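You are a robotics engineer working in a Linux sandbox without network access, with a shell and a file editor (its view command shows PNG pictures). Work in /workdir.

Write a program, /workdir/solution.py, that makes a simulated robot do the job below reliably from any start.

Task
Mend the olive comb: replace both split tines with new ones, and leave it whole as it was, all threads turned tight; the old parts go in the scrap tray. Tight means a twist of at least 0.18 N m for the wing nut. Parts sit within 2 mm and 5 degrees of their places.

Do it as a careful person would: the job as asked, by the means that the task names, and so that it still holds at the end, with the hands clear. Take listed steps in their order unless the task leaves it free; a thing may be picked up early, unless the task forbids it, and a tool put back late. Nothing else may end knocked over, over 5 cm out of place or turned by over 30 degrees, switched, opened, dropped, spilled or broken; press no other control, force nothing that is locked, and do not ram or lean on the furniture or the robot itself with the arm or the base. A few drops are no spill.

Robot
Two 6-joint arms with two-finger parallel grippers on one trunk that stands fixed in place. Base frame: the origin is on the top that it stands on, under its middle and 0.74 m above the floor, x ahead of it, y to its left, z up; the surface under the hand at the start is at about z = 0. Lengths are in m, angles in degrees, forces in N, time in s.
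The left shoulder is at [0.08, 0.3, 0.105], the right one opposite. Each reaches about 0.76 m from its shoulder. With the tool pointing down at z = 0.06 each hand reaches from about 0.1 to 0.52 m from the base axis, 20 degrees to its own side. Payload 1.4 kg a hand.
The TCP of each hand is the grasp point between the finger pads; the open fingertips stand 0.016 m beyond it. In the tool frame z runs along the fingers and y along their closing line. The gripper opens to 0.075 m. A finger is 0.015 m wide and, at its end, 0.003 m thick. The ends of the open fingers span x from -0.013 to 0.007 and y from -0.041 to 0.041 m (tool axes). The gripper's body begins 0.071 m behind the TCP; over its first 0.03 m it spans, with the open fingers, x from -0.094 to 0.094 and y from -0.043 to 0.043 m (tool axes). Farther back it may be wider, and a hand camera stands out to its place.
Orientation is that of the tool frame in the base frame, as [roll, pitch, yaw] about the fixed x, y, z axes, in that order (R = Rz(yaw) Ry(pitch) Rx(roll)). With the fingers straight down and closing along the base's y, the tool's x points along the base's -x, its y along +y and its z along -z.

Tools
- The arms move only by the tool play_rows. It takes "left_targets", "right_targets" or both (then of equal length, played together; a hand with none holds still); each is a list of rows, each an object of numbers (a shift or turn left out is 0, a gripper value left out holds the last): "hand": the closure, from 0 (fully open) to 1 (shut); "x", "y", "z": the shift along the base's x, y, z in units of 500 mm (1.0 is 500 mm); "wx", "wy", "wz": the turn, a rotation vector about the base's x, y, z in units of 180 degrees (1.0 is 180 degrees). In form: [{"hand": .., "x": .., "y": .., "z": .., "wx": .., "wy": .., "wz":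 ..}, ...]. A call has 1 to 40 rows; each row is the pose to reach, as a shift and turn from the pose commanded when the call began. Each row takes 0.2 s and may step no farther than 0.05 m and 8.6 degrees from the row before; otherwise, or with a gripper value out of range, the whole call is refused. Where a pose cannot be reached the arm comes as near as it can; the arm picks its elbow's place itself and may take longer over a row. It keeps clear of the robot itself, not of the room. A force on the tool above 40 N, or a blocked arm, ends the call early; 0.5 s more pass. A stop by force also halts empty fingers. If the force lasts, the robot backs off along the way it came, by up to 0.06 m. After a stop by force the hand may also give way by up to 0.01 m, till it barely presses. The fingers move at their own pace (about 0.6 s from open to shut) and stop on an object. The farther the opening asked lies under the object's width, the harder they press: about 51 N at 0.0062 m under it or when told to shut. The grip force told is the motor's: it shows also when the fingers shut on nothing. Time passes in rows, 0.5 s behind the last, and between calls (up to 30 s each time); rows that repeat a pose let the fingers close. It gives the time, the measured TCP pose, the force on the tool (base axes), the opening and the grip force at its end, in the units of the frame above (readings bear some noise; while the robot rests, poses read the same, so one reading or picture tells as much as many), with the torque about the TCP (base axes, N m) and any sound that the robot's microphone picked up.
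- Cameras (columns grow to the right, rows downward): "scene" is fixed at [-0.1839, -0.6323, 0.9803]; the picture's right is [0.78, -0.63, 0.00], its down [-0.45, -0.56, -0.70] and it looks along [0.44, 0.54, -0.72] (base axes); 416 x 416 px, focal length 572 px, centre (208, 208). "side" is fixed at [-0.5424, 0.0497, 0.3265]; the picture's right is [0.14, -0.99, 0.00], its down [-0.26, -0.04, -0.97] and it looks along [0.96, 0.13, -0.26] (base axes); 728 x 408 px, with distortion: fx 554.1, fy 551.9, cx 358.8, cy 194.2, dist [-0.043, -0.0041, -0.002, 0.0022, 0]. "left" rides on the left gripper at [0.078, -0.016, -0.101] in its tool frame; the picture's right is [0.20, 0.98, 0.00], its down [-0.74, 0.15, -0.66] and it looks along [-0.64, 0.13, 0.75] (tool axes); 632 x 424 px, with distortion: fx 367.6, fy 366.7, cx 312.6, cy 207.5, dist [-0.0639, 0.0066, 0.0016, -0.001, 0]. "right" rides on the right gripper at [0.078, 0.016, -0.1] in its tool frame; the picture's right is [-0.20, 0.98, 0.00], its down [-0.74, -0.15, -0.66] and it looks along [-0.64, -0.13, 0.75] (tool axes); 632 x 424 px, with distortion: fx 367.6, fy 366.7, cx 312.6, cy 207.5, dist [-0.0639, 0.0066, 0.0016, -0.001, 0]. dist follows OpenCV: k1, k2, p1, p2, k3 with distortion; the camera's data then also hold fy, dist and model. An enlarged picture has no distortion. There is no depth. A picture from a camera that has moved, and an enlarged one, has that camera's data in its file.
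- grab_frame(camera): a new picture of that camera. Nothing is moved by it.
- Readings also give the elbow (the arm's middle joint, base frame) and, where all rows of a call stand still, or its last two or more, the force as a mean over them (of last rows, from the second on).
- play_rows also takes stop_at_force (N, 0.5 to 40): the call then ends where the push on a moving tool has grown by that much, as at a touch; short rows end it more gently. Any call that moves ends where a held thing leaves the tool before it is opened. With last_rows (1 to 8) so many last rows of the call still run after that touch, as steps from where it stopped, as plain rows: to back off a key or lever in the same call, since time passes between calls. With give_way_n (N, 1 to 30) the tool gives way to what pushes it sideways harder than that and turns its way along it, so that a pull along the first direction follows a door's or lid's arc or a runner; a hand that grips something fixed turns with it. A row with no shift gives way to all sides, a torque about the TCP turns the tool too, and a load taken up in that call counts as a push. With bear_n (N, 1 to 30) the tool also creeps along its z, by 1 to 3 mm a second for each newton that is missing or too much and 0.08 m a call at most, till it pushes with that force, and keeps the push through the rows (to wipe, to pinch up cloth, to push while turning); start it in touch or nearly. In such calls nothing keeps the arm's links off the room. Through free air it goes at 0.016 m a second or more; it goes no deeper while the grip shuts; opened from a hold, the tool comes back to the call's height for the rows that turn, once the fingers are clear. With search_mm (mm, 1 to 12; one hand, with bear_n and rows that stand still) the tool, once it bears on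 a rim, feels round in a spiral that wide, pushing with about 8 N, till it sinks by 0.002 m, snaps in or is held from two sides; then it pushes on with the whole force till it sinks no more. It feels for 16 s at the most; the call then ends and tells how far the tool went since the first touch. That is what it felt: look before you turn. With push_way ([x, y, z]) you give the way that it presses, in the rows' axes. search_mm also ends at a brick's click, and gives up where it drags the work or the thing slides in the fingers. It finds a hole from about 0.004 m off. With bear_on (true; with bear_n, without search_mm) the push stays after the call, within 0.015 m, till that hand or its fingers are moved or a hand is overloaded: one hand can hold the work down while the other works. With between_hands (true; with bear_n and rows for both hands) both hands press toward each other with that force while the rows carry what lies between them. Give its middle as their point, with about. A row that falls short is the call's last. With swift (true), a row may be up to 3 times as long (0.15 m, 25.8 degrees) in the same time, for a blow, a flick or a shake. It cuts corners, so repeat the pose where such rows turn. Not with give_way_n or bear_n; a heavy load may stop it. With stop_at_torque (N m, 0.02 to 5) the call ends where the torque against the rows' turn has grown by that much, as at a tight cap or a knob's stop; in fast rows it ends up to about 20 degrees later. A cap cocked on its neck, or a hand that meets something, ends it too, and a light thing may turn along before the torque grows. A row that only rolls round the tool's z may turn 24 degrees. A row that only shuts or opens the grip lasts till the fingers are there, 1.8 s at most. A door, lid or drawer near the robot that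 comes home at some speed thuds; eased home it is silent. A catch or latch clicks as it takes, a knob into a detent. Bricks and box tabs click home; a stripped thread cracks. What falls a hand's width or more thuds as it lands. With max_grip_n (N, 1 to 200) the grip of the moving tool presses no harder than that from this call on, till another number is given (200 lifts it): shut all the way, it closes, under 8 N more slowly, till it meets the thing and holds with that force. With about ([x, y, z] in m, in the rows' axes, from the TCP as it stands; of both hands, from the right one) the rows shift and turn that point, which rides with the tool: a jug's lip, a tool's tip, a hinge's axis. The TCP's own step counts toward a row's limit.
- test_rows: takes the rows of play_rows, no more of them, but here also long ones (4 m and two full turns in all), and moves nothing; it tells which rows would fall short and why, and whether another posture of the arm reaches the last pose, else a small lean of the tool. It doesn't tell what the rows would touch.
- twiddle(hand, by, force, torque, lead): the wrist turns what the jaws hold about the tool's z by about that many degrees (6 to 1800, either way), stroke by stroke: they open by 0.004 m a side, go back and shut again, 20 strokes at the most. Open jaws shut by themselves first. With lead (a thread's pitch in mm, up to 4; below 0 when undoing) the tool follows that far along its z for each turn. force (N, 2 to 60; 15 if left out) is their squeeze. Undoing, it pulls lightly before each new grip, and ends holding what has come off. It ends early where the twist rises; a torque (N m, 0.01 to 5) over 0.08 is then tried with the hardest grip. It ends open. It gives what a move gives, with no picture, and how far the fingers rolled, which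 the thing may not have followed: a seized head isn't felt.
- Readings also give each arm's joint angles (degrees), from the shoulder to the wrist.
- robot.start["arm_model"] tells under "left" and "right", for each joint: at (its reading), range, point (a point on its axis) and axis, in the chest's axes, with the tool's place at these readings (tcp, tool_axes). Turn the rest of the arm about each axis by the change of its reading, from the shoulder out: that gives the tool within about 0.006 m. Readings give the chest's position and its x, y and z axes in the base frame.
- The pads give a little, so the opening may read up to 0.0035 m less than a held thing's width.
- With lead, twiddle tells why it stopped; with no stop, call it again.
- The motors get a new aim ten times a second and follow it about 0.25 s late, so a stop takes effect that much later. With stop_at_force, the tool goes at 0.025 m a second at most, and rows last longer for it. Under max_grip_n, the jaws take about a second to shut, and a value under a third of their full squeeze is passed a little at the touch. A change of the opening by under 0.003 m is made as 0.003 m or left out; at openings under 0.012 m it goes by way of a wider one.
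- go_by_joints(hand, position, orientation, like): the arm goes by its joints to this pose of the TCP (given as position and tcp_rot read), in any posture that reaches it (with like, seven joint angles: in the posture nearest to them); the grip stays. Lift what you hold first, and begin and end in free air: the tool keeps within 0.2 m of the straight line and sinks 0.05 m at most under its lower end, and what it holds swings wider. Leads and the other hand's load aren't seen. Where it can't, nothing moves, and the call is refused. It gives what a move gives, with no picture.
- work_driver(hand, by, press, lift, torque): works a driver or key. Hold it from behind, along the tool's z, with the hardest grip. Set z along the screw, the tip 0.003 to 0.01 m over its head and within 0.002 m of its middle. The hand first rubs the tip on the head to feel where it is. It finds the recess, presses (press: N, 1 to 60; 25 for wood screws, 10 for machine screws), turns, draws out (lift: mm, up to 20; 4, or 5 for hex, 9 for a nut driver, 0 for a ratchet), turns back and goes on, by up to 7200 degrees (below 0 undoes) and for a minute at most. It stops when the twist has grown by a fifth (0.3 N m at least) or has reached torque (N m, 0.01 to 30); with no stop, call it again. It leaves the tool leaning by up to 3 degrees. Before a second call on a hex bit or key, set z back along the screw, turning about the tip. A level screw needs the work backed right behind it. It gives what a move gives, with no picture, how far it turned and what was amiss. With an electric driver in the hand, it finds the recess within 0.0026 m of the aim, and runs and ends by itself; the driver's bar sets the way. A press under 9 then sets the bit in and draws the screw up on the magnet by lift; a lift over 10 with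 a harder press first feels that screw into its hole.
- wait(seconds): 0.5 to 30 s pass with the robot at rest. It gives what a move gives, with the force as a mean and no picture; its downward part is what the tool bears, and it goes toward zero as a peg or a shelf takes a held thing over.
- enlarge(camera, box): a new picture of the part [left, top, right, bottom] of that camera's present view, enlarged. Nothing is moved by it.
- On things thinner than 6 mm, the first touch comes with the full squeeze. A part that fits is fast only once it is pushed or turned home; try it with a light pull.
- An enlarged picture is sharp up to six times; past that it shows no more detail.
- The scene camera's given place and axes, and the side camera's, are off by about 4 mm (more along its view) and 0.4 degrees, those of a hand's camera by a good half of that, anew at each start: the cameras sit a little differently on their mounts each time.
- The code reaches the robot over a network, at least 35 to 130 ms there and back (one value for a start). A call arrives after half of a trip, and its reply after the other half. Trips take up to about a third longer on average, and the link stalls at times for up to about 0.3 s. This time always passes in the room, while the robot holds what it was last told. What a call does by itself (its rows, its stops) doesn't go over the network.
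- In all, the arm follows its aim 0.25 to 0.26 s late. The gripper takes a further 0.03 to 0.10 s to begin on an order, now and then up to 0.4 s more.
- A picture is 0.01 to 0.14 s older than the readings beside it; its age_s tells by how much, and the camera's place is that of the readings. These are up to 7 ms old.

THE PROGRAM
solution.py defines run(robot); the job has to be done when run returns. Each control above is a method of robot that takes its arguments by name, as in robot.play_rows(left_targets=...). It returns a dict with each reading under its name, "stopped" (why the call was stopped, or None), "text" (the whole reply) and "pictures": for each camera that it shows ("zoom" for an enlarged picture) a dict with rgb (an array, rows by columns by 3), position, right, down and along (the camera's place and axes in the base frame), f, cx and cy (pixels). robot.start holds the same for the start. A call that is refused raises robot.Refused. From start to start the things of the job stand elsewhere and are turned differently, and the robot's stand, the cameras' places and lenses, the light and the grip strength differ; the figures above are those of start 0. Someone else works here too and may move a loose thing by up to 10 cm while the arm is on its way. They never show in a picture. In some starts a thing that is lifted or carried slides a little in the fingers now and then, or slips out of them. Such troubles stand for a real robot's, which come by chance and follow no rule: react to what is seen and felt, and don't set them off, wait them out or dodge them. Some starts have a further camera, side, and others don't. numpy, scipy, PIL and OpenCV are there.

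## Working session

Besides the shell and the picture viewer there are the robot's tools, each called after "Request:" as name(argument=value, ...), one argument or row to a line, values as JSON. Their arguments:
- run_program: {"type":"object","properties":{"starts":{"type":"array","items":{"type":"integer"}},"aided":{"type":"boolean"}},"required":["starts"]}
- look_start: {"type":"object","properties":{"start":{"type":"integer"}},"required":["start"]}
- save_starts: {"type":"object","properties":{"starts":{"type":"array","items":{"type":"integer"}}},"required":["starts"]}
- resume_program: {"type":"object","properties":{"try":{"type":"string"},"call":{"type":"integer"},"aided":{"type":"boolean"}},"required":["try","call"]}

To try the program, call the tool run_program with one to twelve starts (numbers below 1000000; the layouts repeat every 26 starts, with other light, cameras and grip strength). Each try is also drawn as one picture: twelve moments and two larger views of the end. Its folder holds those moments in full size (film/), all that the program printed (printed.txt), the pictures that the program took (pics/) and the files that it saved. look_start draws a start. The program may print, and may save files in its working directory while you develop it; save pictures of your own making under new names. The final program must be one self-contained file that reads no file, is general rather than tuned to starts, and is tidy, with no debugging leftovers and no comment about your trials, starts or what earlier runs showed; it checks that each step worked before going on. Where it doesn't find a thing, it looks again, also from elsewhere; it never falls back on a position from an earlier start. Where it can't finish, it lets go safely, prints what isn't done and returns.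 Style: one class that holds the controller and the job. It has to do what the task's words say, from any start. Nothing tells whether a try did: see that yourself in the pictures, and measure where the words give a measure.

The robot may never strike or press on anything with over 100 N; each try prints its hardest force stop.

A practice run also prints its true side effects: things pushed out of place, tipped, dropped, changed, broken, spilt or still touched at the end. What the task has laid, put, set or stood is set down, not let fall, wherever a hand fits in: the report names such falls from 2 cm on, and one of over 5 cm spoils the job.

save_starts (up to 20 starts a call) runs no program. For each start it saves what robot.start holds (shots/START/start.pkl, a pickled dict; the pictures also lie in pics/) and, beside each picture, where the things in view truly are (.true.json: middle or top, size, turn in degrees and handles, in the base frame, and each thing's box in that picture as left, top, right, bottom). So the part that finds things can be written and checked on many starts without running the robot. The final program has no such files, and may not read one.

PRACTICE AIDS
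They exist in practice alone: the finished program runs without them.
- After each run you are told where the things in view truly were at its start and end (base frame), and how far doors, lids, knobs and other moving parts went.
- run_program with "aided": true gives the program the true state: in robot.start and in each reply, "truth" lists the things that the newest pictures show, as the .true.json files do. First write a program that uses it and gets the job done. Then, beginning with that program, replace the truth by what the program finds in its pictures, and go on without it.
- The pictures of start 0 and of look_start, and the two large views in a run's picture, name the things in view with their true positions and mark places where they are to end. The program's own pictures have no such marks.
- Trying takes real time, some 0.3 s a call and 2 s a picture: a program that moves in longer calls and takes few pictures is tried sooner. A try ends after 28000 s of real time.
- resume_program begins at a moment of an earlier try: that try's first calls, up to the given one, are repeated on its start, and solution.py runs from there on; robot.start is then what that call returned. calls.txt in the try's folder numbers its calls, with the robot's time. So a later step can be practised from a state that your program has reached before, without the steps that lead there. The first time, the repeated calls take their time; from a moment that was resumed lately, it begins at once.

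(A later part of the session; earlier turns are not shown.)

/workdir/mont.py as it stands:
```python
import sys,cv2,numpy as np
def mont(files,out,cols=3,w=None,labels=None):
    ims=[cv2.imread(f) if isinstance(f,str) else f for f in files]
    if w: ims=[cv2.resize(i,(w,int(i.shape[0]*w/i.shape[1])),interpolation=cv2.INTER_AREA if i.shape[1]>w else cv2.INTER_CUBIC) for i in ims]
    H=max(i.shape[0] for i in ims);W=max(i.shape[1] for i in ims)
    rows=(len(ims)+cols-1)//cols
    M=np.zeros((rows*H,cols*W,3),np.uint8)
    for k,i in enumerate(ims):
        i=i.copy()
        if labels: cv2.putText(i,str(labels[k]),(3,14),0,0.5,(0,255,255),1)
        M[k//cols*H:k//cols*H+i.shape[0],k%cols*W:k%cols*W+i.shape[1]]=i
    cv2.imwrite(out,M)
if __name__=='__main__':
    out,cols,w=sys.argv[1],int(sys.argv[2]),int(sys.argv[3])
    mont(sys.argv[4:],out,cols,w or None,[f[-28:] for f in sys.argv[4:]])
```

```bash
cd /workdir && sed -n 276,452p src/f_job.py
```

```text
                ends = apply(inv(seat) @ self.pose("bar"), np.outer(STUD_PLACES, [1, 0, 0]))
                self.note("ends", ends[:, 2])  # DEV
                if ends[:, 2].max() < studs - 6:
                    return True
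            waves = np.sin(np.outer([2, 3, 4], beats) + self.rng.uniform(0, 7, (3, 1)))
            shakes = planar(*waves * np.abs(np.sin(beats / 2)) ** 0.5 * [[3], [3], [2.2]])
            way = self.tool_for(hand, move(z=studs - 2) @ seat @ shakes)
            self.follow(hand, way, press=3)
            self.note("wiggled", self.pose(hand)[2, 3] - home)  # DEV
        return False

    # ---- turning nuts

    def stroke_merits(self, hand, name, x, tilt):
        """For each middle direction of a half turn, the least room that the hand has in it."""
        heights = np.array([[NUT_SEAT], [STUD_TOP], [NUT_SEAT + NUT_LIFT]])
        stud = flatten(self.pose("comb")) @ move(x)
        poses = move(*stud[:2, 3], heights) @ spin("z", DIRECTIONS) @ grip_pose(NUT_NIP, tilt)
        joints, skip = self.posture(hand, poses), [name, "bar", "comb"]
        pressing = joints[0] - self.arms[hand].offsets + HOLD_DOWN * strain(joints[0])
        turning = np.min([self.room(hand, joints).min(0) - 1.5, joint_room(pressing) + 4,
                          own_gaps(hand, pressing) - 4], 0).clip(max=8)
        ends, some = turning.copy(), turning > 0
        if some.sum() > len(DIRECTIONS) / 2:
            ends[some], lifted, shut = (
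                self.clearance(hand, joints[level, some], opening, skip, False) - 1.5
                for level, opening in ((0, NUT_OPENING), (2, NUT_OPENING), (0, 16)))
            turning[some] = np.min([turning[some], lifted, shut], 0)
        return np.min([np.roll(turning, k) for k in range(-16, 17)]
                      + [np.roll(ends, k) for k in (-16, -14, 14, 16)], 0)

    def plan_strokes(self, name, x, least=0):
        """The hand, the tilt and the middle direction for half turns of a nut on the stud at x."""
        best = None
        for hand in SIDES:
            for tilt in (0, 6, 12, 18, 24, 32):
                merits = self.stroke_merits(hand, name, x, tilt)
                index = (merits + 0.1 * (np.roll(merits, 1) + np.roll(merits, -1))).argmax()
                worth = merits[index] - tilt / 12 + 2 * self.arms[hand].calibrated
                if merits[index] > least and (not best or worth > best.worth):
                    best = Record(hand=hand, tilt=tilt, middle=DIRECTIONS[index], worth=worth,
                                  least=merits[index], grip=grip_pose(NUT_NIP, tilt))
        return best

    def prepare_strokes(self, name, x):
        plan = self.arrange(lambda margin: self.plan_strokes(name, x, margin))
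        if not plan:
            raise RuntimeError(f"no room to turn the {name}")
        self.note("strokes", name, plan.hand, plan.tilt, plan.middle, "least %.1f" % plan.least)  # DEV
        return plan

    def stroke_start(self, name, plan, way, firm):
        """The tool's pose on a nut for a stroke this way (1 undoes), and the angle it can turn.

        For a firm stroke the fingers keep well off the bar and come already close to the wings.
        """
        pose = move(z=3 * firm) @ self.pose(name)
        ahead = wrap(way * (yaw_of(pose) - plan.middle) + 18 + 6 * firm, 180) - 18 + 6 * firm
        ahead = max(ahead, -96)
        start = pose @ spin("z", plan.middle + way * ahead - yaw_of(pose))
        return start @ plan.grip, way * (96 - ahead)

    def grip_nut(self, name, plan, way, firm):
        """Look at a nut on its stud and grip it; gives the tool's pose and the stroke's angle."""
        hand, lifts = plan.hand, move(z=np.array([NUT_LIFT, 45, 65]) - 3 * firm)
        for _ in range(5):
            target, _ = self.stroke_start(name, plan, way, firm)
            if not is_near(self.pose(hand), lifts[0] @ target, 45, 25):
                reached = self.reach(hand, lifts @ target) > 2
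                self.travel(hand, lifts[max(reached.sum() - 1, 0)] @ target, NUT_OPENING)
            elif not is_near(self.pose(hand), lifts[0] @ target, 9, 16):
                self.travel(hand, lifts[0] @ target, NUT_OPENING)
            if not self.nut_on_stud(self.see(hand, "comb") or self.lose("comb"), name):
                self.lose(name)
            target, angle = self.stroke_start(name, plan, way, firm)
            if is_near(self.pose(hand), lifts[0] @ target, 9, 16):
                break
        else:
            raise RuntimeError(f"cannot get over the {name}")
        over = move(z=20) @ target
        way_down = np.vstack([line(self.pose(hand), over, 20, 16)[-2:], line(over, target, 20)])
        self.follow(hand, way_down, NUT_OPENING)
        self.settle(hand, target, 1.6)
        self.close_on(hand, name)
        return target, angle

    def screw(self, name, angles):
        """The motions that take a nut along its thread by these angles."""
        axis = self.pose(name)
        return axis @ move(z=angles * PITCH / 360) @ spin("z", angles) @ inv(axis)

    def turn(self, hand, name, start, angle, back=None, press=4):
        """Turn a gripped nut, pressing so that the comb stays; gives the tool's end pose.

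        With an angle for back, the hand then lets go, rises and turns by that for the next stroke.
        """
        motions = self.screw(name, np.r_[[0] * (press // 10), eased(abs(angle) / 15) * angle])
        way = np.vstack([motions, motions[-1:]]) @ start
        presses, openings, end = [press] * len(motions) + [0], [0] * len(way), way[-1]
        if back is not None:
            away = self.way_back(name, end, back)
            way, presses = np.vstack([way, away]), presses + [0] * len(away)
            openings += [NUT_OPENING] * len(away)
        self.follow(hand, way, openings, presses)
        self.attach(name, "comb", motions[-1] @ self.pose(name))
        return end

    def way_back(self, name, end, angle):
        """Poses that open the hand on a nut, rise over its wings and turn there by the angle."""
        top = move(z=NUT_LIFT) @ end
        back = self.screw(name, angle * eased(abs(angle) / 23)) @ top
        return np.vstack([[end, end], line(end, top, NUT_LIFT), back])

    def comes_off(self, hand, name, pose):
        """Pull lightly at a gripped nut. If it comes away it stays in the hand, else it is lowered."""
        place = self.things[name].place
        self.attach(name, hand, self.pose(name))
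        free = False
        try:
            self.slide(hand, move(z=11) @ pose, 6)
            comb = self.match(self.look_at(hand, "comb"), "comb", self.level("comb"),
                              spread((4, 4, 5), (1.5, 1.5, 3)), True)
            free = comb.good and (inv(comb.pose) @ self.pose(name))[2, 3] > STUD_TOP + 3
            self.note("pull", name, "%.1f -> %.1f" % (place[2, 3], (inv(comb.pose) @ self.pose(name))[2, 3]))  # DEV
        finally:
            self.things[name].seats["comb"] = place
            if not free:
                self.things[name].parent, self.things[name].place = "comb", place
        if not free:
            self.slide(hand, pose, 6)
        return free

    def tighten(self, hand, name, start, angle):
        """Turn a gripped nut in short steps, pressing the comb down; tells whether it got tight."""
        angles, nut, heading = np.arange(0, angle, -4.0), self.things[name], yaw_of(self.pose("comb"))
        way = self.screw(name, angles) @ start
        self.follow(hand, way[[0, 0, 0]], press=HOLD_DOWN * eased(2))
        step, twists, dragged, tight = 0, [0], 0, False
        while step < len(way) - 1 and not tight and dragged < 8:
            step = min(step + (1 if max(twists[-2:]) > 0.18 else 2), len(way) - 1)
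            self.follow(hand, way[[step]], press=HOLD_DOWN)
            twists.append(self.state[hand + "_ft_torque"][2])
            if twists[-1] > 0.3 or twists[-1] > 0.2 and len(twists) % 4 == 0:
                self.see(hand, "comb")
                dragged = wrap(heading - yaw_of(self.pose("comb")))
            # The fewer readings a mean has, the more it must show. Nothing turns a sliding comb's nut.
            twist = max(np.mean(twists[-4:]), np.mean(twists[-2:]) - 0.08, twists[-1] - 0.14)
            tight = twist > (TIGHT if dragged < 3.5 else TIGHT - 0.09)
            self.twists = getattr(self, "twists", []) + ["%.0f:%.2f" % (-angles[step], twists[-1]) + (",%.0f" % dragged if dragged > 0.5 else "")]  # DEV
        self.note("tighten", name, "z %.1f" % nut.place[2, 3], tight, *getattr(self, "twists", [])); self.twists = []  # DEV
        end = way[max(step - (twists[-1] > 0.2), 0)]
        self.follow(hand, np.array([end] * 3), press=np.linspace(HOLD_DOWN, 0, 3))
        self.attach(name, "comb", self.screw(name, min(angles[step] + dragged, 0)) @ self.pose(name))
        self.follow(hand, self.way_back(name, end, 0 if tight or dragged >= 8 else 180), NUT_OPENING)
        if dragged >= 8 and not tight:
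            raise RuntimeError(f"the comb turns with the {name}")
        return tight

    def still_fits(self, name, plan):
        merits = self.stroke_merits(plan.hand, name, self.things[name].place[0, 3], plan.tilt)
        return merits[DIRECTIONS == plan.middle][0] > -1

    def undo(self, name):
        """Turn a nut off its stud; it ends in the hand."""
        nut, plan = self.things[name], None
        for _ in range(20):
            if not plan or not self.still_fits(name, plan):
                plan = self.prepare_strokes(name, nut.place[0, 3])
            firm = nut.place[2, 3] < NUT_SEAT + 0.25
            start, angle = self.grip_nut(name, plan, 1, firm)
            if nut.place[2, 3] + angle * PITCH / 360 < THREAD_END - 0.9:
                self.turn(plan.hand, name, start, angle, -180, HOLD_DOWN if firm else 4)
                continue
            end = self.turn(plan.hand, name, start, angle)
            if self.comes_off(plan.hand, name, end):
                return self.slide(plan.hand, move(z=NUT_LIFT - 7) @ end)
            self.follow(plan.hand, self.way_back(name, end, -180), NUT_OPENING)
```

```bash
cd /workdir && cat src/e_sight.py
```

```text
    # ---- seeing

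    def look(self, camera, middle=None, radius=0):
        """A view from a camera, enlarged on the ball of this radius round middle if one is given."""
        lens = self.lenses[camera]
        size = np.array(lens["rgb"].shape[1::-1])
        centre = half = size / 2
        if middle is not None:
            pose = self.pose(camera) @ self.arms[camera].mount if camera in SIDES else camera_pose(lens)
            seen = apply(inv(pose), middle)
            scale = lens["f"] / max(seen[2], 30)
            half = half * np.clip(radius * scale / half[1], 1 / 6, 1)
            centre = np.clip(seen[:2] * scale + [lens["cx"], lens["cy"]], half, size - half)
        box = np.rint(np.r_[centre - half, centre + half]).astype(int).tolist()
        picture = self.robot.enlarge(camera=camera, box=box)["pictures"]["zoom"]
        view = make_view(picture, camera_pose(picture), self.whites.get(camera))
        view.camera, view.cover, self.whites[camera] = camera, [], view.white
        if camera in SIDES:
            arm = self.arms[camera]
            view.pose = self.pose(camera) @ arm.mount
            view.cover = [(hand_cover(self.opening(camera)), inv(arm.mount))]
        hide(view, np.vstack([POLE] + [self.arm_spheres(hand) for hand in SIDES if hand != camera]))
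        self.keep(view)  # DEV
        return view

    def look_at(self, camera, name, pose=None):
        points = np.vstack([self.corners(part) for part in self.family(name)])
        if pose is not None:
            points = apply(pose @ inv(self.pose(name)), points)
        middle = (points.min(0) + points.max(0)) / 2
        return self.look(camera, middle, 1.1 * norm(points - middle, axis=1).max() + 12)

    def surroundings(self, view, name, hollow=("tray",)):
        """The parts that a view may show beside a thing and what it carries."""
        others = self.known() + self.children(view.camera)
        return [(self.shape(other).solids, inv(view.pose) @ self.pose(other)) for other in others
                if other not in (*self.family(name), *hollow)] + view.cover

    def match(self, view, name, prior, cov, coarse=False):
        """Fit a thing with all that it carries to a view; the pose found is in the base frame."""
        origin, parts = inv(self.pose(name)), [name] if name == "tray" else self.family(name)
        model = [(self.shape(part).solids, origin @ self.pose(part)) for part in parts]
        sight, prior = (view, model, self.surroundings(view, name)), inv(view.pose) @ prior
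        start = search(sight, prior, cov, self.rng) if coarse else None
        found = fit([sight], prior, cov, start, (20, 10, 5, 3))
        self.note("match", view.camera, name, "q %.2f n %d" % (found.quality, found.count), to_vector(inv(prior) @ found.pose).round(1), coarse)  # DEV
        found.seen, found.pose = found.pose, view.pose @ found.pose
        found.good = found.quality > 0.48 and found.count >= 25
        return found

    def match_standing(self, view, name, prior, shift, turn, coarse=False):
        """Fit a thing that rests on the table, within about shift and turn of the prior."""
        height, lean = (2, 4) if self.things[name].hold else (0.5, 0.3)
        cov = spread((shift, shift, height), (lean, lean, turn), inv(self.things[name].rest))
        if view.camera in SIDES:
            errors = (1.5, 0.6) if self.arms[view.camera].calibrated else (6, 2.5)
            cov = cov + spread(*errors, inv(prior) @ self.pose(view.camera))
        return self.match(view, name, prior, cov, coarse)

    def spot(self, view, name):
        """Search a whole view for a thing that rests on the table."""
        thing, matches = self.things[name], []
        before, thing.place = thing.place, thing.rest
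        points = np.vstack([moved(self.pose(part), self.shape(part).probes)
                            for part in self.family(name)])
        thing.place = None

        def allowed(places):
            x, y, yaw = places.T
            good = (x > -80) & (np.hypot(x, y) < 1000)
            if name == "leaflet":
                return good & (y * np.cos(yaw * RAD) > (x + 100) * np.sin(yaw * RAD))
            return good & (self.gaps(np.c_[x, y, 0 * x + 10][:, None], np.zeros(1)) > 0)

        least = points[:, 4].clip(0).sum() * {"leaflet": 0.35, "tray": 0.5}.get(name, 0.2)
        for merit, place in locate(view, points, allowed, self.rng, 3):
            self.note("spot", view.camera, name, "%.2f" % (merit / points[:, 4].clip(0).sum()), place.round())  # DEV
            if merit > least:
                least = max(least, 0.75 * merit)
                thing.place = planar(*place) @ thing.rest
                close = view if view.camera in SIDES else self.look_at(view.camera, name)
                matches.append(self.match_standing(close, name, thing.place, 6, 4))
        thing.place = before
        enough = 0 if thing.kind in ("nut", "tine", "split") else 80
        return [found for found in matches if found.good and found.count > enough]

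    def search_table(self, names):
        """Look for things all over the table, swinging the arms about; gives those not found."""
        missing = list(names)
        for swing in (None, 50, 15, -25, 80, -55):
            for hand in SIDES if swing is not None else ():
                self.park(hand, swing)
            for camera in sorted(self.lenses, key=lambda camera: camera in SIDES):
                view = self.look(camera)
                for name in list(missing):
                    matches = self.spot(view, name)
                    if matches:
                        self.things[name].place = best_of(matches).pose
                        self.things[name].place = self.level(name)
                        missing.remove(name)
                if not missing:
                    return []
        return missing

    def find(self, *names):
        missing = self.search_table(names)
        if missing:
            raise RuntimeError(f"cannot find the {' or the '.join(missing)}")

    def see(self, hand, name, clearly=False):
        """Correct a resting thing's place by the hand's camera; gives the view if it shows there."""
        prior = self.level(name)
        view = self.look_at(hand, name)
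        found = self.match_standing(view, name, prior, 4, 3)
        if found.count < 50:
            return None
        if found.quality < 0.64:
            found = best_of([found, self.match_standing(view, name, prior, 15, 12, True)])
        if found.quality < 0.58:
            if clearly:
                return None
            found = best_of([found] + self.spot(self.look(hand), name))
        if not found.good:
            self.lose(name)
        self.things[name].place = found.pose
        return view

    def lose(self, name):
        self.lost[name] = self.pose(name)
        raise RuntimeError(f"the {name} is not where it was")

    def see_held(self, hand):
        """Measure how the part in the hand sits in the fingers; tells whether it could be made out."""
        name, = self.children(hand)
        view, pose = self.look_at(hand, name), self.pose(name)
        nip, is_nut = inv(self.things[name].place) @ NIP, self.things[name].kind == "nut"
        cov = spread((1.5, 0.5, 1.5), (1.5, 2, 6 if is_nut else 1), nip)
        found = self.match(view, name, pose, cov)
        if found.quality < 0.62:
            turns = (-24, -12, 12, 24) if is_nut else ()
            slipped = cov + spread((5, 0, 5), (0, 10, 0), nip)
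            found = best_of([found, self.match(view, name, pose, slipped, True)]
                            + [self.match(view, name, pose @ spin("z", turn), cov) for turn in turns])
        if found.good:
            self.attach(name, hand, found.pose)
        return found.good

    def nut_on_stud(self, view, name):
        """Measure the direction of a nut's wings and its height; tells whether it is there."""
        pose, cov = self.pose(name), spread((0.3, 0.3, 1), (0.3, 0.3, 10))
        found = self.match(view, name, pose, cov)
        if found.quality < 0.6:
            found = best_of([self.match(view, name, pose @ spin("z", yaw), cov)
                             for yaw in range(0, 180, 20)])
        if found.good:
            old, new = self.things[name].place, inv(self.pose("comb")) @ found.pose
            height = np.clip(0.7 * old[2, 3] + 0.3 * new[2, 3], NUT_SEAT - 1, STUD_TOP)
            self.things[name].place = move(old[0, 3], 0, height) @ spin("z", yaw_of(new))
            self.note("height %.2f seen %.2f" % (old[2, 3], new[2, 3]))  # DEV
        return found.good

    def sits(self, hand, name):
        """Whether a part is seen in its place on the comb or the block."""
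        self.see(hand, self.root(name))
        pose = self.pose(name)
        found = self.match(self.look_at(hand, name), name, pose, spread((0.5, 0.5, 3), (1.5, 1.5, 0.5)))
        return found.good and is_near(pose, found.pose, 2.5, 5)

    def track(self, hand, points, name):
        """The match of a part that lies anyhow on which the views of some points agree best."""
        views = list(self.views_of(hand, points))
        thing, solids, matches = self.things[name], self.shape(name).solids, []
        layers = [colour_layer(view, self.surroundings(view, name, ()), solids[0].material, self.rng)
                  for view in views]
        middle = move(*np.mean([solid.middle for solid in solids], 0))
        poses = trace(layers, solids, RESTS[thing.kind][0], True, self.rng)
        for rest in RESTS[thing.kind]:
            poses += trace(layers, solids, rest, False, self.rng)
        for thing.place in poses:
            found, fits = Record(pose=thing.place, cov=spread(3, 10, middle)), []
            for view in views * 2:
                found = self.match(view, name, found.pose, found.cov + spread(1.5, 2, middle))
                fits.append((found.quality, found.count))
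            qualities, counts = np.array(fits[len(views):]).T
            found.quality, found.count = qualities @ counts / max(counts.sum(), 1), counts.sum()
            found.good = found.quality > 0.48 and (counts >= 20).sum() > 1
            matches.append(found)
        thing.place = None
        self.note("track", name, "q %.2f" % best_of(matches).quality, best_of(matches).count, to_vector(best_of(matches).pose).round())  # DEV
        return best_of(matches)

    def views_of(self, hand, points):
        """Yield three views of some points, each from another side."""
        postures, middle = [], points.mean(0)
        for _ in range(3):
            self.travel(hand, self.viewpoint(hand, points, WIDEST, postures), WIDEST)
            postures.append(self.joints(hand))
            yield self.look(hand, middle, 1.1 * norm(points - middle, axis=1).max() + 30)

    def in_tray(self, hand, name):
        """Whether the tray shows enough bare wood for this split tine and any that came before."""
        others = len(set(self.children("tray")) - {name})
        areas = [pale_area(view, self.pose("tray")) for view in self.views_of(hand, self.corners("tray")[:8])]; self.note("AREA", others, areas)  # DEV
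        return max(areas) > (others + 0.4) * TINE_AREA  # DEV
        return any(pale_area(view, self.pose("tray")) > (others + 0.4) * TINE_AREA
                   for view in self.views_of(hand, self.corners("tray")))

    def is_seated(self, hand, name, near):
        """Whether a lost part is in a seat that it had, or was to have, near this point."""
        thing = self.things[name]
        for thing.parent, thing.place in thing.seats.items():
            away = norm(self.pose(name)[:2, 3] - near)
            if thing.parent == "tray":
                if away < 150 and self.in_tray(hand, name):
                    return True
            elif thing.parent and away < 40:
                view = self.inspect(hand, thing.parent)
                if thing.kind == "nut" and self.nut_on_stud(view, name) or self.sits(hand, name):
                    return True
        return False

    def seek(self, hand, name):
        """Look for a lost part in its seat, near where it was, and anywhere; tells if it is found."""
        thing, near = self.things[name], self.lost[name][:2, 3]
        if self.is_seated(hand, name, near):
            return True
        for size in (90, 160, 0, 240):
            thing.parent, thing.place, thing.rest = None, None, HANDLING[thing.kind].rest
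            if size:
                area = np.c_[border(size, size)[::3] + near, np.full(10, 20)]
                rough = self.track(hand, area, name)
                thing.place = rough.pose if rough.quality > 0.4 else None
            else:
                self.search_table([name])
            if thing.place is not None:
                found = self.track(hand, self.landmarks(name), name)
                if found.good and found.count > 150 and found.quality > (0.52 if name in NUTS else 0.6):
                    thing.place = found.pose
                    lowest = self.corners(name)[:, 2].min()
                    self.put(name, None, move(z=-lowest * (lowest < 9)) @ found.pose)
                    return True
        return False

    def weigh_tines(self, view):
        """Add to each tine in the comb how orange its visible points look."""
        parts = [(self.shape(part).solids, inv(view.pose) @ self.pose(part))
                 for part in self.family("comb")] + view.cover
        orange = colour_maps(view, 1.5)[ORANGE]
        for name in self.children("comb"):
            if self.things[name].kind == "tine":
                seen = apply(inv(view.pose) @ self.pose(name), beads((0, 0, 35), (0, 0, 80), 0, 12)[:, :3])
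                pixels = project(view, seen)
                reach, _, _ = cast(parts, rays_of(view, pixels))
                shown = ((np.abs(reach - norm(seen, axis=1)) < 12) & (pixels > 0).all(1)
                         & (pixels < view.size - 1).all(1))
                self.orange.setdefault(name, []).extend(sample_at(orange, pixels[None])[0][shown])

    def viewpoint(self, hand, points, opening, avoid=()):
        """A free tool pose from which the hand's camera sees points, unlike the postures to avoid."""
        mount, lens = self.arms[hand].mount, self.lenses[hand]
        best = np.clip(0.7 * norm(np.ptp(points, axis=0)), 220, 380)
        heading, slope, away, roll, above, aside = self.rng.uniform(
            [0, 20, best - 30, -45, 0, -22], [360, 75, best + 320, 45, 22, 22], (25000, 6)).T
        poses = (move(*points.mean(0)) @ spin("z", heading) @ spin("x", -90 - slope) @ move(z=-away)
                 @ spin("z", roll) @ spin("x", -above) @ spin("y", aside) @ inv(mount))
        joints = self.posture(hand, poses)
        before_pole = SIDES[hand] * joints[:, 0] > -90
        good = (self.room(hand, joints) > 2) & (poses[:, 2, 3] > 120) & before_pole
        poses, joints = poses[good], joints[good]
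        seen = apply(inv(poses @ mount), points).reshape(-1, 3)
        cover = [(hand_cover(opening), inv(mount))]
        cover += [(self.shape(name).solids, inv(mount) @ self.things[name].place)
                  for name in self.children(hand)]
        covered = cast(cover, seen / norm(seen, axis=1)[:, None])[1] > 0
        outside = (np.abs(seen[:, :2]) * lens["f"] > seen[:, 2:] * [290, 185]).any(1)
        costs = (25 * (covered | outside).reshape(-1, len(points)).mean(1) + cramp(joints) / 3
                 + joint_distance(joints, self.joints(hand)) / 100 + np.abs(away[good] - best) / 35)
        if len(avoid):
            unlike = norm((joints[:, None] - avoid) * [1, 1, 1, 1, 1.5, 0.6], axis=2).min(1)
            costs = costs - np.minimum(unlike, 70) / 8
        index, _ = self.choose(hand, poses, costs, 0, WIDEST, need=22)
        if index is None:
            raise RuntimeError(f"the {hand} camera cannot be brought to look")
        return poses[index]

    def landmarks(self, name):
        """A few points spread over a thing and what it carries."""
        points = np.vstack([self.corners(part) for part in self.family(name)])
        chosen = [points[0]]
        while len(chosen) < 12:
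            chosen.append(points[norm(points[:, None] - chosen, axis=2).min(1).argmax()])
        return np.array(chosen)

    def inspect(self, hand, name):
        """Go and look at a resting thing."""
        self.travel(hand, self.viewpoint(hand, self.landmarks(name), self.opening(hand)))
        return self.see(hand, name) or self.lose(name)

    def peek(self, hand, name):
        """Look at a resting thing that is hidden from here, moving only a little aside if that does."""
        poses = self.pose(hand) @ move(y=SIDES[hand] * np.array([-50, 50]))
        index, _ = self.choose(hand, poses, np.array([0, 3]), 0, self.opening(hand), need=4)
        if index is not None:
            self.travel(hand, poses[index])
        return index is not None and self.see(hand, name, clearly=True) or self.inspect(hand, name)

    def calibrate(self, hand):
        """Find how the camera sits on the hand, and the joints' offsets, from views of the comb."""
        arm, fingers, views = self.arms[hand], [], []
        given = inv(arm.given_mount), spread((2.3, 2.3, 4.5), 0.25, arm.given_mount)
        for opening in (75, 45, 20, 60, 30) * 3:
            postures = [view.joints for view in views]
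            self.travel(hand, self.viewpoint(hand, self.landmarks("comb"), opening, postures), opening)
            if len(fingers) < 4:
                close = self.look(hand, apply(self.pose(hand), [-5, 0, 5]), 42)
                fingers.append((close, [(finger_solids(self.opening(hand)), EYE)], ()))
                seat = fit(fingers, *given, reaches=(40, 25, 15, 8, 5, 3))
                self.note("fingers q %.2f" % seat.quality, to_vector(seat.pose @ arm.given_mount).round(2))  # DEV
                arm.mount = inv(seat.pose)
            view = self.look(hand)
            found = self.match_standing(view, "comb", self.level("comb"), 6, 3, True)
            if not views or found.quality < 0.62:
                found = best_of([found] + self.spot(view, "comb"))
            if not found.good:
                self.find("comb")
                continue
            found = self.match(view, "comb", found.pose, spread(10, 5))
            found.joints, self.things["comb"].place = self.joints(hand) - arm.offsets, found.pose
            self.weigh_tines(view)
            views.append(found)
            while not self.solve_offsets(hand, views, seat) and len(views) > 1:
                del views[0]
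            if len(views) == 5:
                arm.calibrated = True
                return
        raise RuntimeError(f"cannot calibrate the {hand} arm")

    def solve_offsets(self, hand, views, seat):
        """Fit the offsets and the camera's seat to the views; tells whether they agree."""
        arm, anchor = self.arms[hand], flatten(self.pose("comb"))
        joints = np.array([view.joints for view in views])
        seen = np.array([view.seen for view in views])
        play = [spread(0.7, 0.25, inv(view.seen) @ seat.pose) for view in views]
        weights = inv(np.linalg.cholesky([view.cov + cov for view, cov in zip(views, play)]))
        usual = np.array([0.5, 0.6, 0.7, 2.5, 1.5, 2.7, 1.5, 100, 100, 100])

        def unpack(x):
            base = true_base(hand, x[:6]) + [0, 0, x[6]]
            return x[:6], base, anchor @ planar(*x[7:10]), inv(seat.pose @ from_vector(x[10:]))

        def misses(x):
            offsets, base, comb, mount = unpack(x)
            errors = to_vector(inv(forward(base, joints + offsets) @ mount @ seen) @ comb)
            return np.r_[(weights @ errors[..., None]).ravel(), x[:10] / usual,
                         np.linalg.solve(np.linalg.cholesky(seat.cov), x[10:])]

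        solved = least_squares(misses, np.zeros(16), loss="soft_l1", f_scale=2)
        self.note("offsets", len(views), solved.x[:7].round(2), "cost %.1f" % solved.cost, np.abs(solved.fun).max().round(1))  # DEV
        arm.offsets, arm.base, self.things["comb"].place, arm.mount = unpack(solved.x)
        return np.abs(solved.fun).max() < 7
```

```bash
cd /workdir && awk '$1>=287 && $1<=312' runs/039_start225/log.txt | cut -c1-150; grep -n "block" runs/039_start225/log.txt | head -8 | cut -c1-150; ls runs/039_start225/k | awk -F. '$1>=288 && $1<=310' | tr '\n' ' '
```

```text
287 424 AREA 1 [np.int64(2603), np.int64(1218), np.int64(1999)]
287 424 ===== fit the first spare cpu 39
287 424 pick first spare left cost 5.9 rank 3
289 428 match left block q 0.43 n 117 [ 2.5  3.4 -1.  -0.3  0.  -4.2] False
289 428 match left block q 0.44 n 121 [ -2.7   1.5  -1.1   0.3  -0.1 -12.7] True
290 428 spot left block 0.35 [ 586.  400. -146.]
290 428 match left block q 0.31 n 163 [ 1.5 -0.7 -0.7 -0.4  0.  -0.6] False
290 428 spot left block 0.35 [579. 396.  33.]
290 428 match left block q 0.37 n 160 [ 0.4  0.1 -0.7  0.3 -0.1  0.7] False
290 428 spot left block 0.32 [552. 379.  34.]
290 428 match left block q 0.39 n 128 [-1.1 -0.4 -0.8 -0.1  0.1 -1.3] False
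290 428 TROUBLE RuntimeError: the block is not where it was ['insist', 'fit', 'pick', 'take', 'approach', 'see', 'lose']
293 430 spot scene block 0.39 [549. 376.  48.]
294 430 match scene block q 0.78 n 398 [-0.2  1.1 -0.   0.2 -0.2 -2.8] False
294 430 spot scene block 0.38 [ 548.  377. -134.]
295 430 match scene block q 0.78 n 398 [ 0.4 -0.3 -0.  -0.2  0.2 -1.6] False
295 430 spot scene block 0.20 [444. 271.  97.]
295 430 pick first spare left cost 5.9 rank 3
297 432 match left block q 0.44 n 118 [ 4.2  3.6 -1.1 -0.3 -0.  -4.1] False
297 432 match left block q 0.40 n 136 [-11.4   4.1  -0.9   0.4   0.2 -12. ] True
298 432 spot left block 0.37 [ 584.  399. -147.]
298 432 match left block q 0.30 n 160 [ 0.8 -0.3 -0.4 -0.2  0.   1. ] False
298 432 spot left block 0.35 [571. 391.  33.]
298 432 match left block q 0.36 n 156 [ 6.4 -0.3 -0.3  0.2 -0.   0.7] False
298 432 spot left block 0.33 [ 549.  377. -146.]
298 432 match left block q 0.46 n 120 [ 0.8  0.4 -0.9  0.1 -0.1 -1.5] False
298 432 TROUBLE RuntimeError: the block is not where it was ['insist', 'fit', 'pick', 'take', 'approach', 'see', 'lose']
301 435 spot scene block 0.38 [548. 375.  44.]
302 435 match scene block q 0.78 n 385 [ 0.9  1.6 -0.   0.2 -0.2  1.1] False
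302 435 spot scene block 0.38 [ 547.  374. -135.]
303 435 match scene block q 0.78 n 386 [-2.8 -1.4 -0.  -0.2  0.2  0.1] False
303 435 spot scene block 0.31 [ 541.  381. -116.]
304 435 match scene block q 0.38 n 351 [-0.5  1.1 -0.  -0.   0.1 -2.7] False
304 435 pick first spare left cost 5.4 rank 3
306 438 match left block q 0.82 n 229 [-10.6  -2.5  -1.2   0.6  -0.1  -0.1] False
10:3 0 spot scene block 0.38 [ 548.  375. -133.]
11:4 0 match scene block q 0.78 n 397 [-1.1 -1.2 -0.  -0.2  0.1 -2.7] False
12:4 0 spot scene block 0.38 [549. 375.  45.]
13:5 0 match scene block q 0.78 n 391 [ 0.4  1.7 -0.   0.2 -0.1 -0.4] False
14:5 0 spot scene block 0.22 [531. 386. -90.]
220:289 428 match left block q 0.43 n 117 [ 2.5  3.4 -1.  -0.3  0.  -4.2] False
221:289 428 match left block q 0.44 n 121 [ -2.7   1.5  -1.1   0.3  -0.1 -12.7] True
222:290 428 spot left block 0.35 [ 586.  400. -146.]
0289.jpg 0289.pkl 0290.jpg 0290.pkl 0293.jpg 0293.pkl 0294.jpg 0294.pkl 0295.jpg 0295.pkl 0297.jpg 0297.pkl 0298.jpg 0298.pkl 0301.jpg 0301.pkl 0302.jpg 0302.pkl 0303.jpg 0303.pkl 0304.jpg 0304.pkl 0306.jpg 0306.pkl 
```

```bash
cd /workdir && python3 mont.py v/a.png 3 480 runs/039_start225/k/{0289,0290,0294,0297,0298,0306}.jpg; cat nu.py
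```

```text
import pickle,json,time,sys
exec(''.join(open('/workdir/src/%s.py'%f).read() for f in('a_geom','b_shapes','c_vision','d_robot','e_sight','f_job')))
from mont import mont
np.set_printoptions(precision=2,suppress=True,linewidth=200)
def paint(view,scale=1):
    im=cv2.resize(np.clip(view.image[...,::-1],0,255).astype(np.uint8),None,fx=scale,fy=scale)
    for P,w in getattr(view,'marks',[]):
        for p,t in zip(((P+.5)*scale-.5)*16,w): cv2.circle(im,(int(p[0]),int(p[1])),14,(255,255,0) if t>.4 else (255,0,255),-1,cv2.LINE_AA,4)
    return im
def wire(im,view,solids,T,col=(0,0,255),scale=1):
    for s in solids:
        for a,b in zip(s.starts,s.ends): cv2.line(im,*[tuple((project(view,apply(inv(view.pose)@T,p))*scale).astype(int).tolist()) for p in(a,b)],col,1,cv2.LINE_AA)
def truth(s):
    t=json.load(open(f'/workdir/shots/{s}/pics/000_scene.true.json'))['things']; o={}
    P=lambda x:planar(x['centre'][0]*1000,x['centre'][1]*1000,x['yaw'])
    for x in t:
        if 'centre' in x:
            k={'keeper bar':'comb','scrap tray':'tray','leaflet':'leaflet'}.get(x['name'])
            if k: o[k]=P(x)
    o['block']=flatten(np.mean([P(x) for x in t if x['name']=='tine' and abs(x['centre'][2]-.054)<.002],0)); return o
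def offline(s):
    m=CombMender(Record(start=pickle.load(open(f'/workdir/shots/{s}/start.pkl','rb')))); m.note=lambda *a:None
    for k,T in truth(s).items(): m.things[k].place=T
    return m
import glob
def replay(run,n):
    """the model and view as they were at a look"""
    d,=glob.glob(f'/workdir/runs/{run}'); k=pickle.load(open(f'{d}/k/{n:04d}.pkl','rb')); s=int(d.split('start')[-1])
    m=CombMender(Record(start=pickle.load(open(f'/workdir/shots/{s%26}/start.pkl','rb')))); m.note=lambda *a:None; m.keep=lambda v:None
    for a,b in k['things'].items(): m.things[a].__dict__.update(b.__dict__)
    m.arms,m.state=k['arms'],k['state']; cam=k['camera']; m.truth=k['truth']
    pic=dict(k['pic'],rgb=cv2.imdecode(k['pic']['rgb'],1)); m.robot.enlarge=lambda **a:{'pictures':{'zoom':pic}}; m.whites[cam]=k['white']
    return m,m.look(cam)
```

View /workdir/v/a.png

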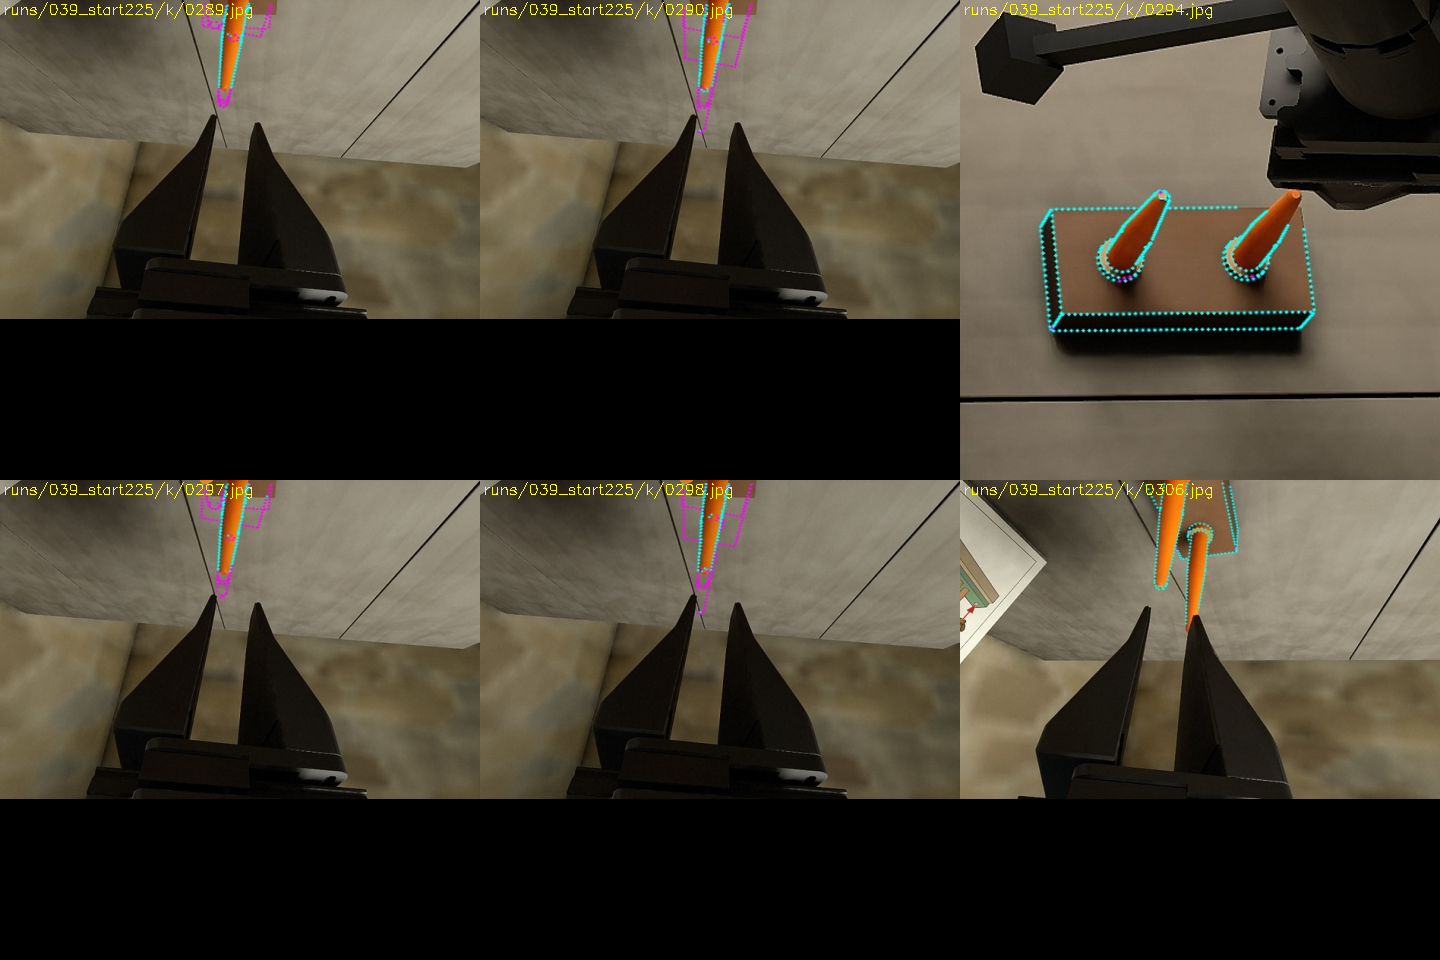

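```bash
cd /workdir && L(){ echo "== $1"; awk -v a=$2 -v b=$3 '$1>=a && $1<=b' runs/$1/log.txt | sed 's/  */ /g' | cut -c1-140; }; L 039_start216 332 346; L 039_start228 355 374; L 039_start248 171 186; python3 mont.py v/a.png 3 480 $(ls runs/039_start216/k/03{39,40,45,46}.jpg runs/039_start228/k/03{60,61,62,63,64,70}.jpg runs/039_start248/k/01{73,74,75,82,83}.jpg 2>/dev/null)
```

```text
== 039_start216
332 490 match left second spare q 0.73 n 28 [ 0.1 -1.1 0.1 -1. -0.1 0.3] False
333 490 match left comb q 0.70 n 320 [-0.9 -0.7 1.1 -0.1 -0.1 0.2] False
333 490 hover [0. 0. 0.5]
334 492 sinks [-0.5 -0.9 -1.5 -0.2 0.5 -0. ] [0.2, -0.3, 1.2]
335 493 sinks [-0.2 0. -2.1 -0. 0.1 -0. ] [0.6, 0.3, 2.3]
339 497 match left comb q 0.79 n 196 [-1.1 0.4 1.1 0.2 0. 0.1] False
340 497 match left second spare q 0.76 n 21 [ 0. -0. -0. -0.2 0. -0. ] False
340 497 TROUBLE RuntimeError: the second spare is not where it was ['insist', 'fit', 'lose']
344 502 match left comb q 0.79 n 791 [ 1.6 0.4 -0.4 0. -0.2 -0.3] False
345 502 match left comb q 0.79 n 791 [ 0. -0. -0.3 0. -0.2 -0. ] False
346 502 match left second spare q 0.78 n 156 [-0. 0.1 -0.2 -0.2 0.1 0. ] False
346 502 ===== fit the bar cpu 50
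346 502 pick bar left cost 6.8 rank 2
== 039_start228
355 502 closed on bar 33.6
357 505 closed on bar 33.6
357 505 put bar lean 0 cost 0.0
359 507 match right bar q 0.76 n 250 [-0.8 -0.5 -4.4 -0.4 0.1 -0.1] False
360 507 match right comb q 0.00 n 0 [ 0. 3.7 -0. 0.1 -0. -0.5] False
362 509 match right comb q 0.75 n 413 [-3.7 3.2 -1.1 -0.4 0.1 0.6] False
364 511 match right bar q 0.76 n 249 [-0.2 0. -0.3 -0.1 0.1 0. ] False
365 512 closed on bar 33.6
366 514 TROUBLE RuntimeError: the bar is held up on its way down ['insist', 'fit', 'slip_on', 'hover']
367 515 closed on bar 33.6
368 516 put bar lean 0 cost 0.0
370 517 match right bar q 0.76 n 253 [ 0.3 0. 0.5 0. -2.2 0. ] False
371 517 match right comb q 0.84 n 28 [ 0. 0.7 -0. 0. -0. -0.8] False
373 519 match right comb q 0.79 n 350 [ 0.6 0.1 -0.1 -0.3 0.3 -0.4] False
== 039_start248
171 285 closed on second nut 16.1
173 292 match left comb q 0.71 n 756 [ 0. -0.3 -2.3 0.1 0.2 -0. ] False
173 292 match left second nut q 0.69 n 93 [-0. -0. -0. -0. -0. -0.7] False
173 292 height 45.37 seen 45.33
179 298 closed on second nut 3.4
179 298 TROUBLE RuntimeError: the fingers do not hold the second nut ['insist', 'lay_aside', 'undo', 'grip_nut', 'close_on']
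181 300 strokes second nut left 6 162.0 least 3.6
183 301 match left comb q 0.71 n 767 [ 0.5 0.3 -2.1 0.1 0.2 0.1] False
183 301 match left second nut q 0.72 n 94 [ 0. -0.1 -0. -0. -0. -0.9] False
183 301 height 45.36 seen 45.32
186 305 closed on second nut 16.1
```

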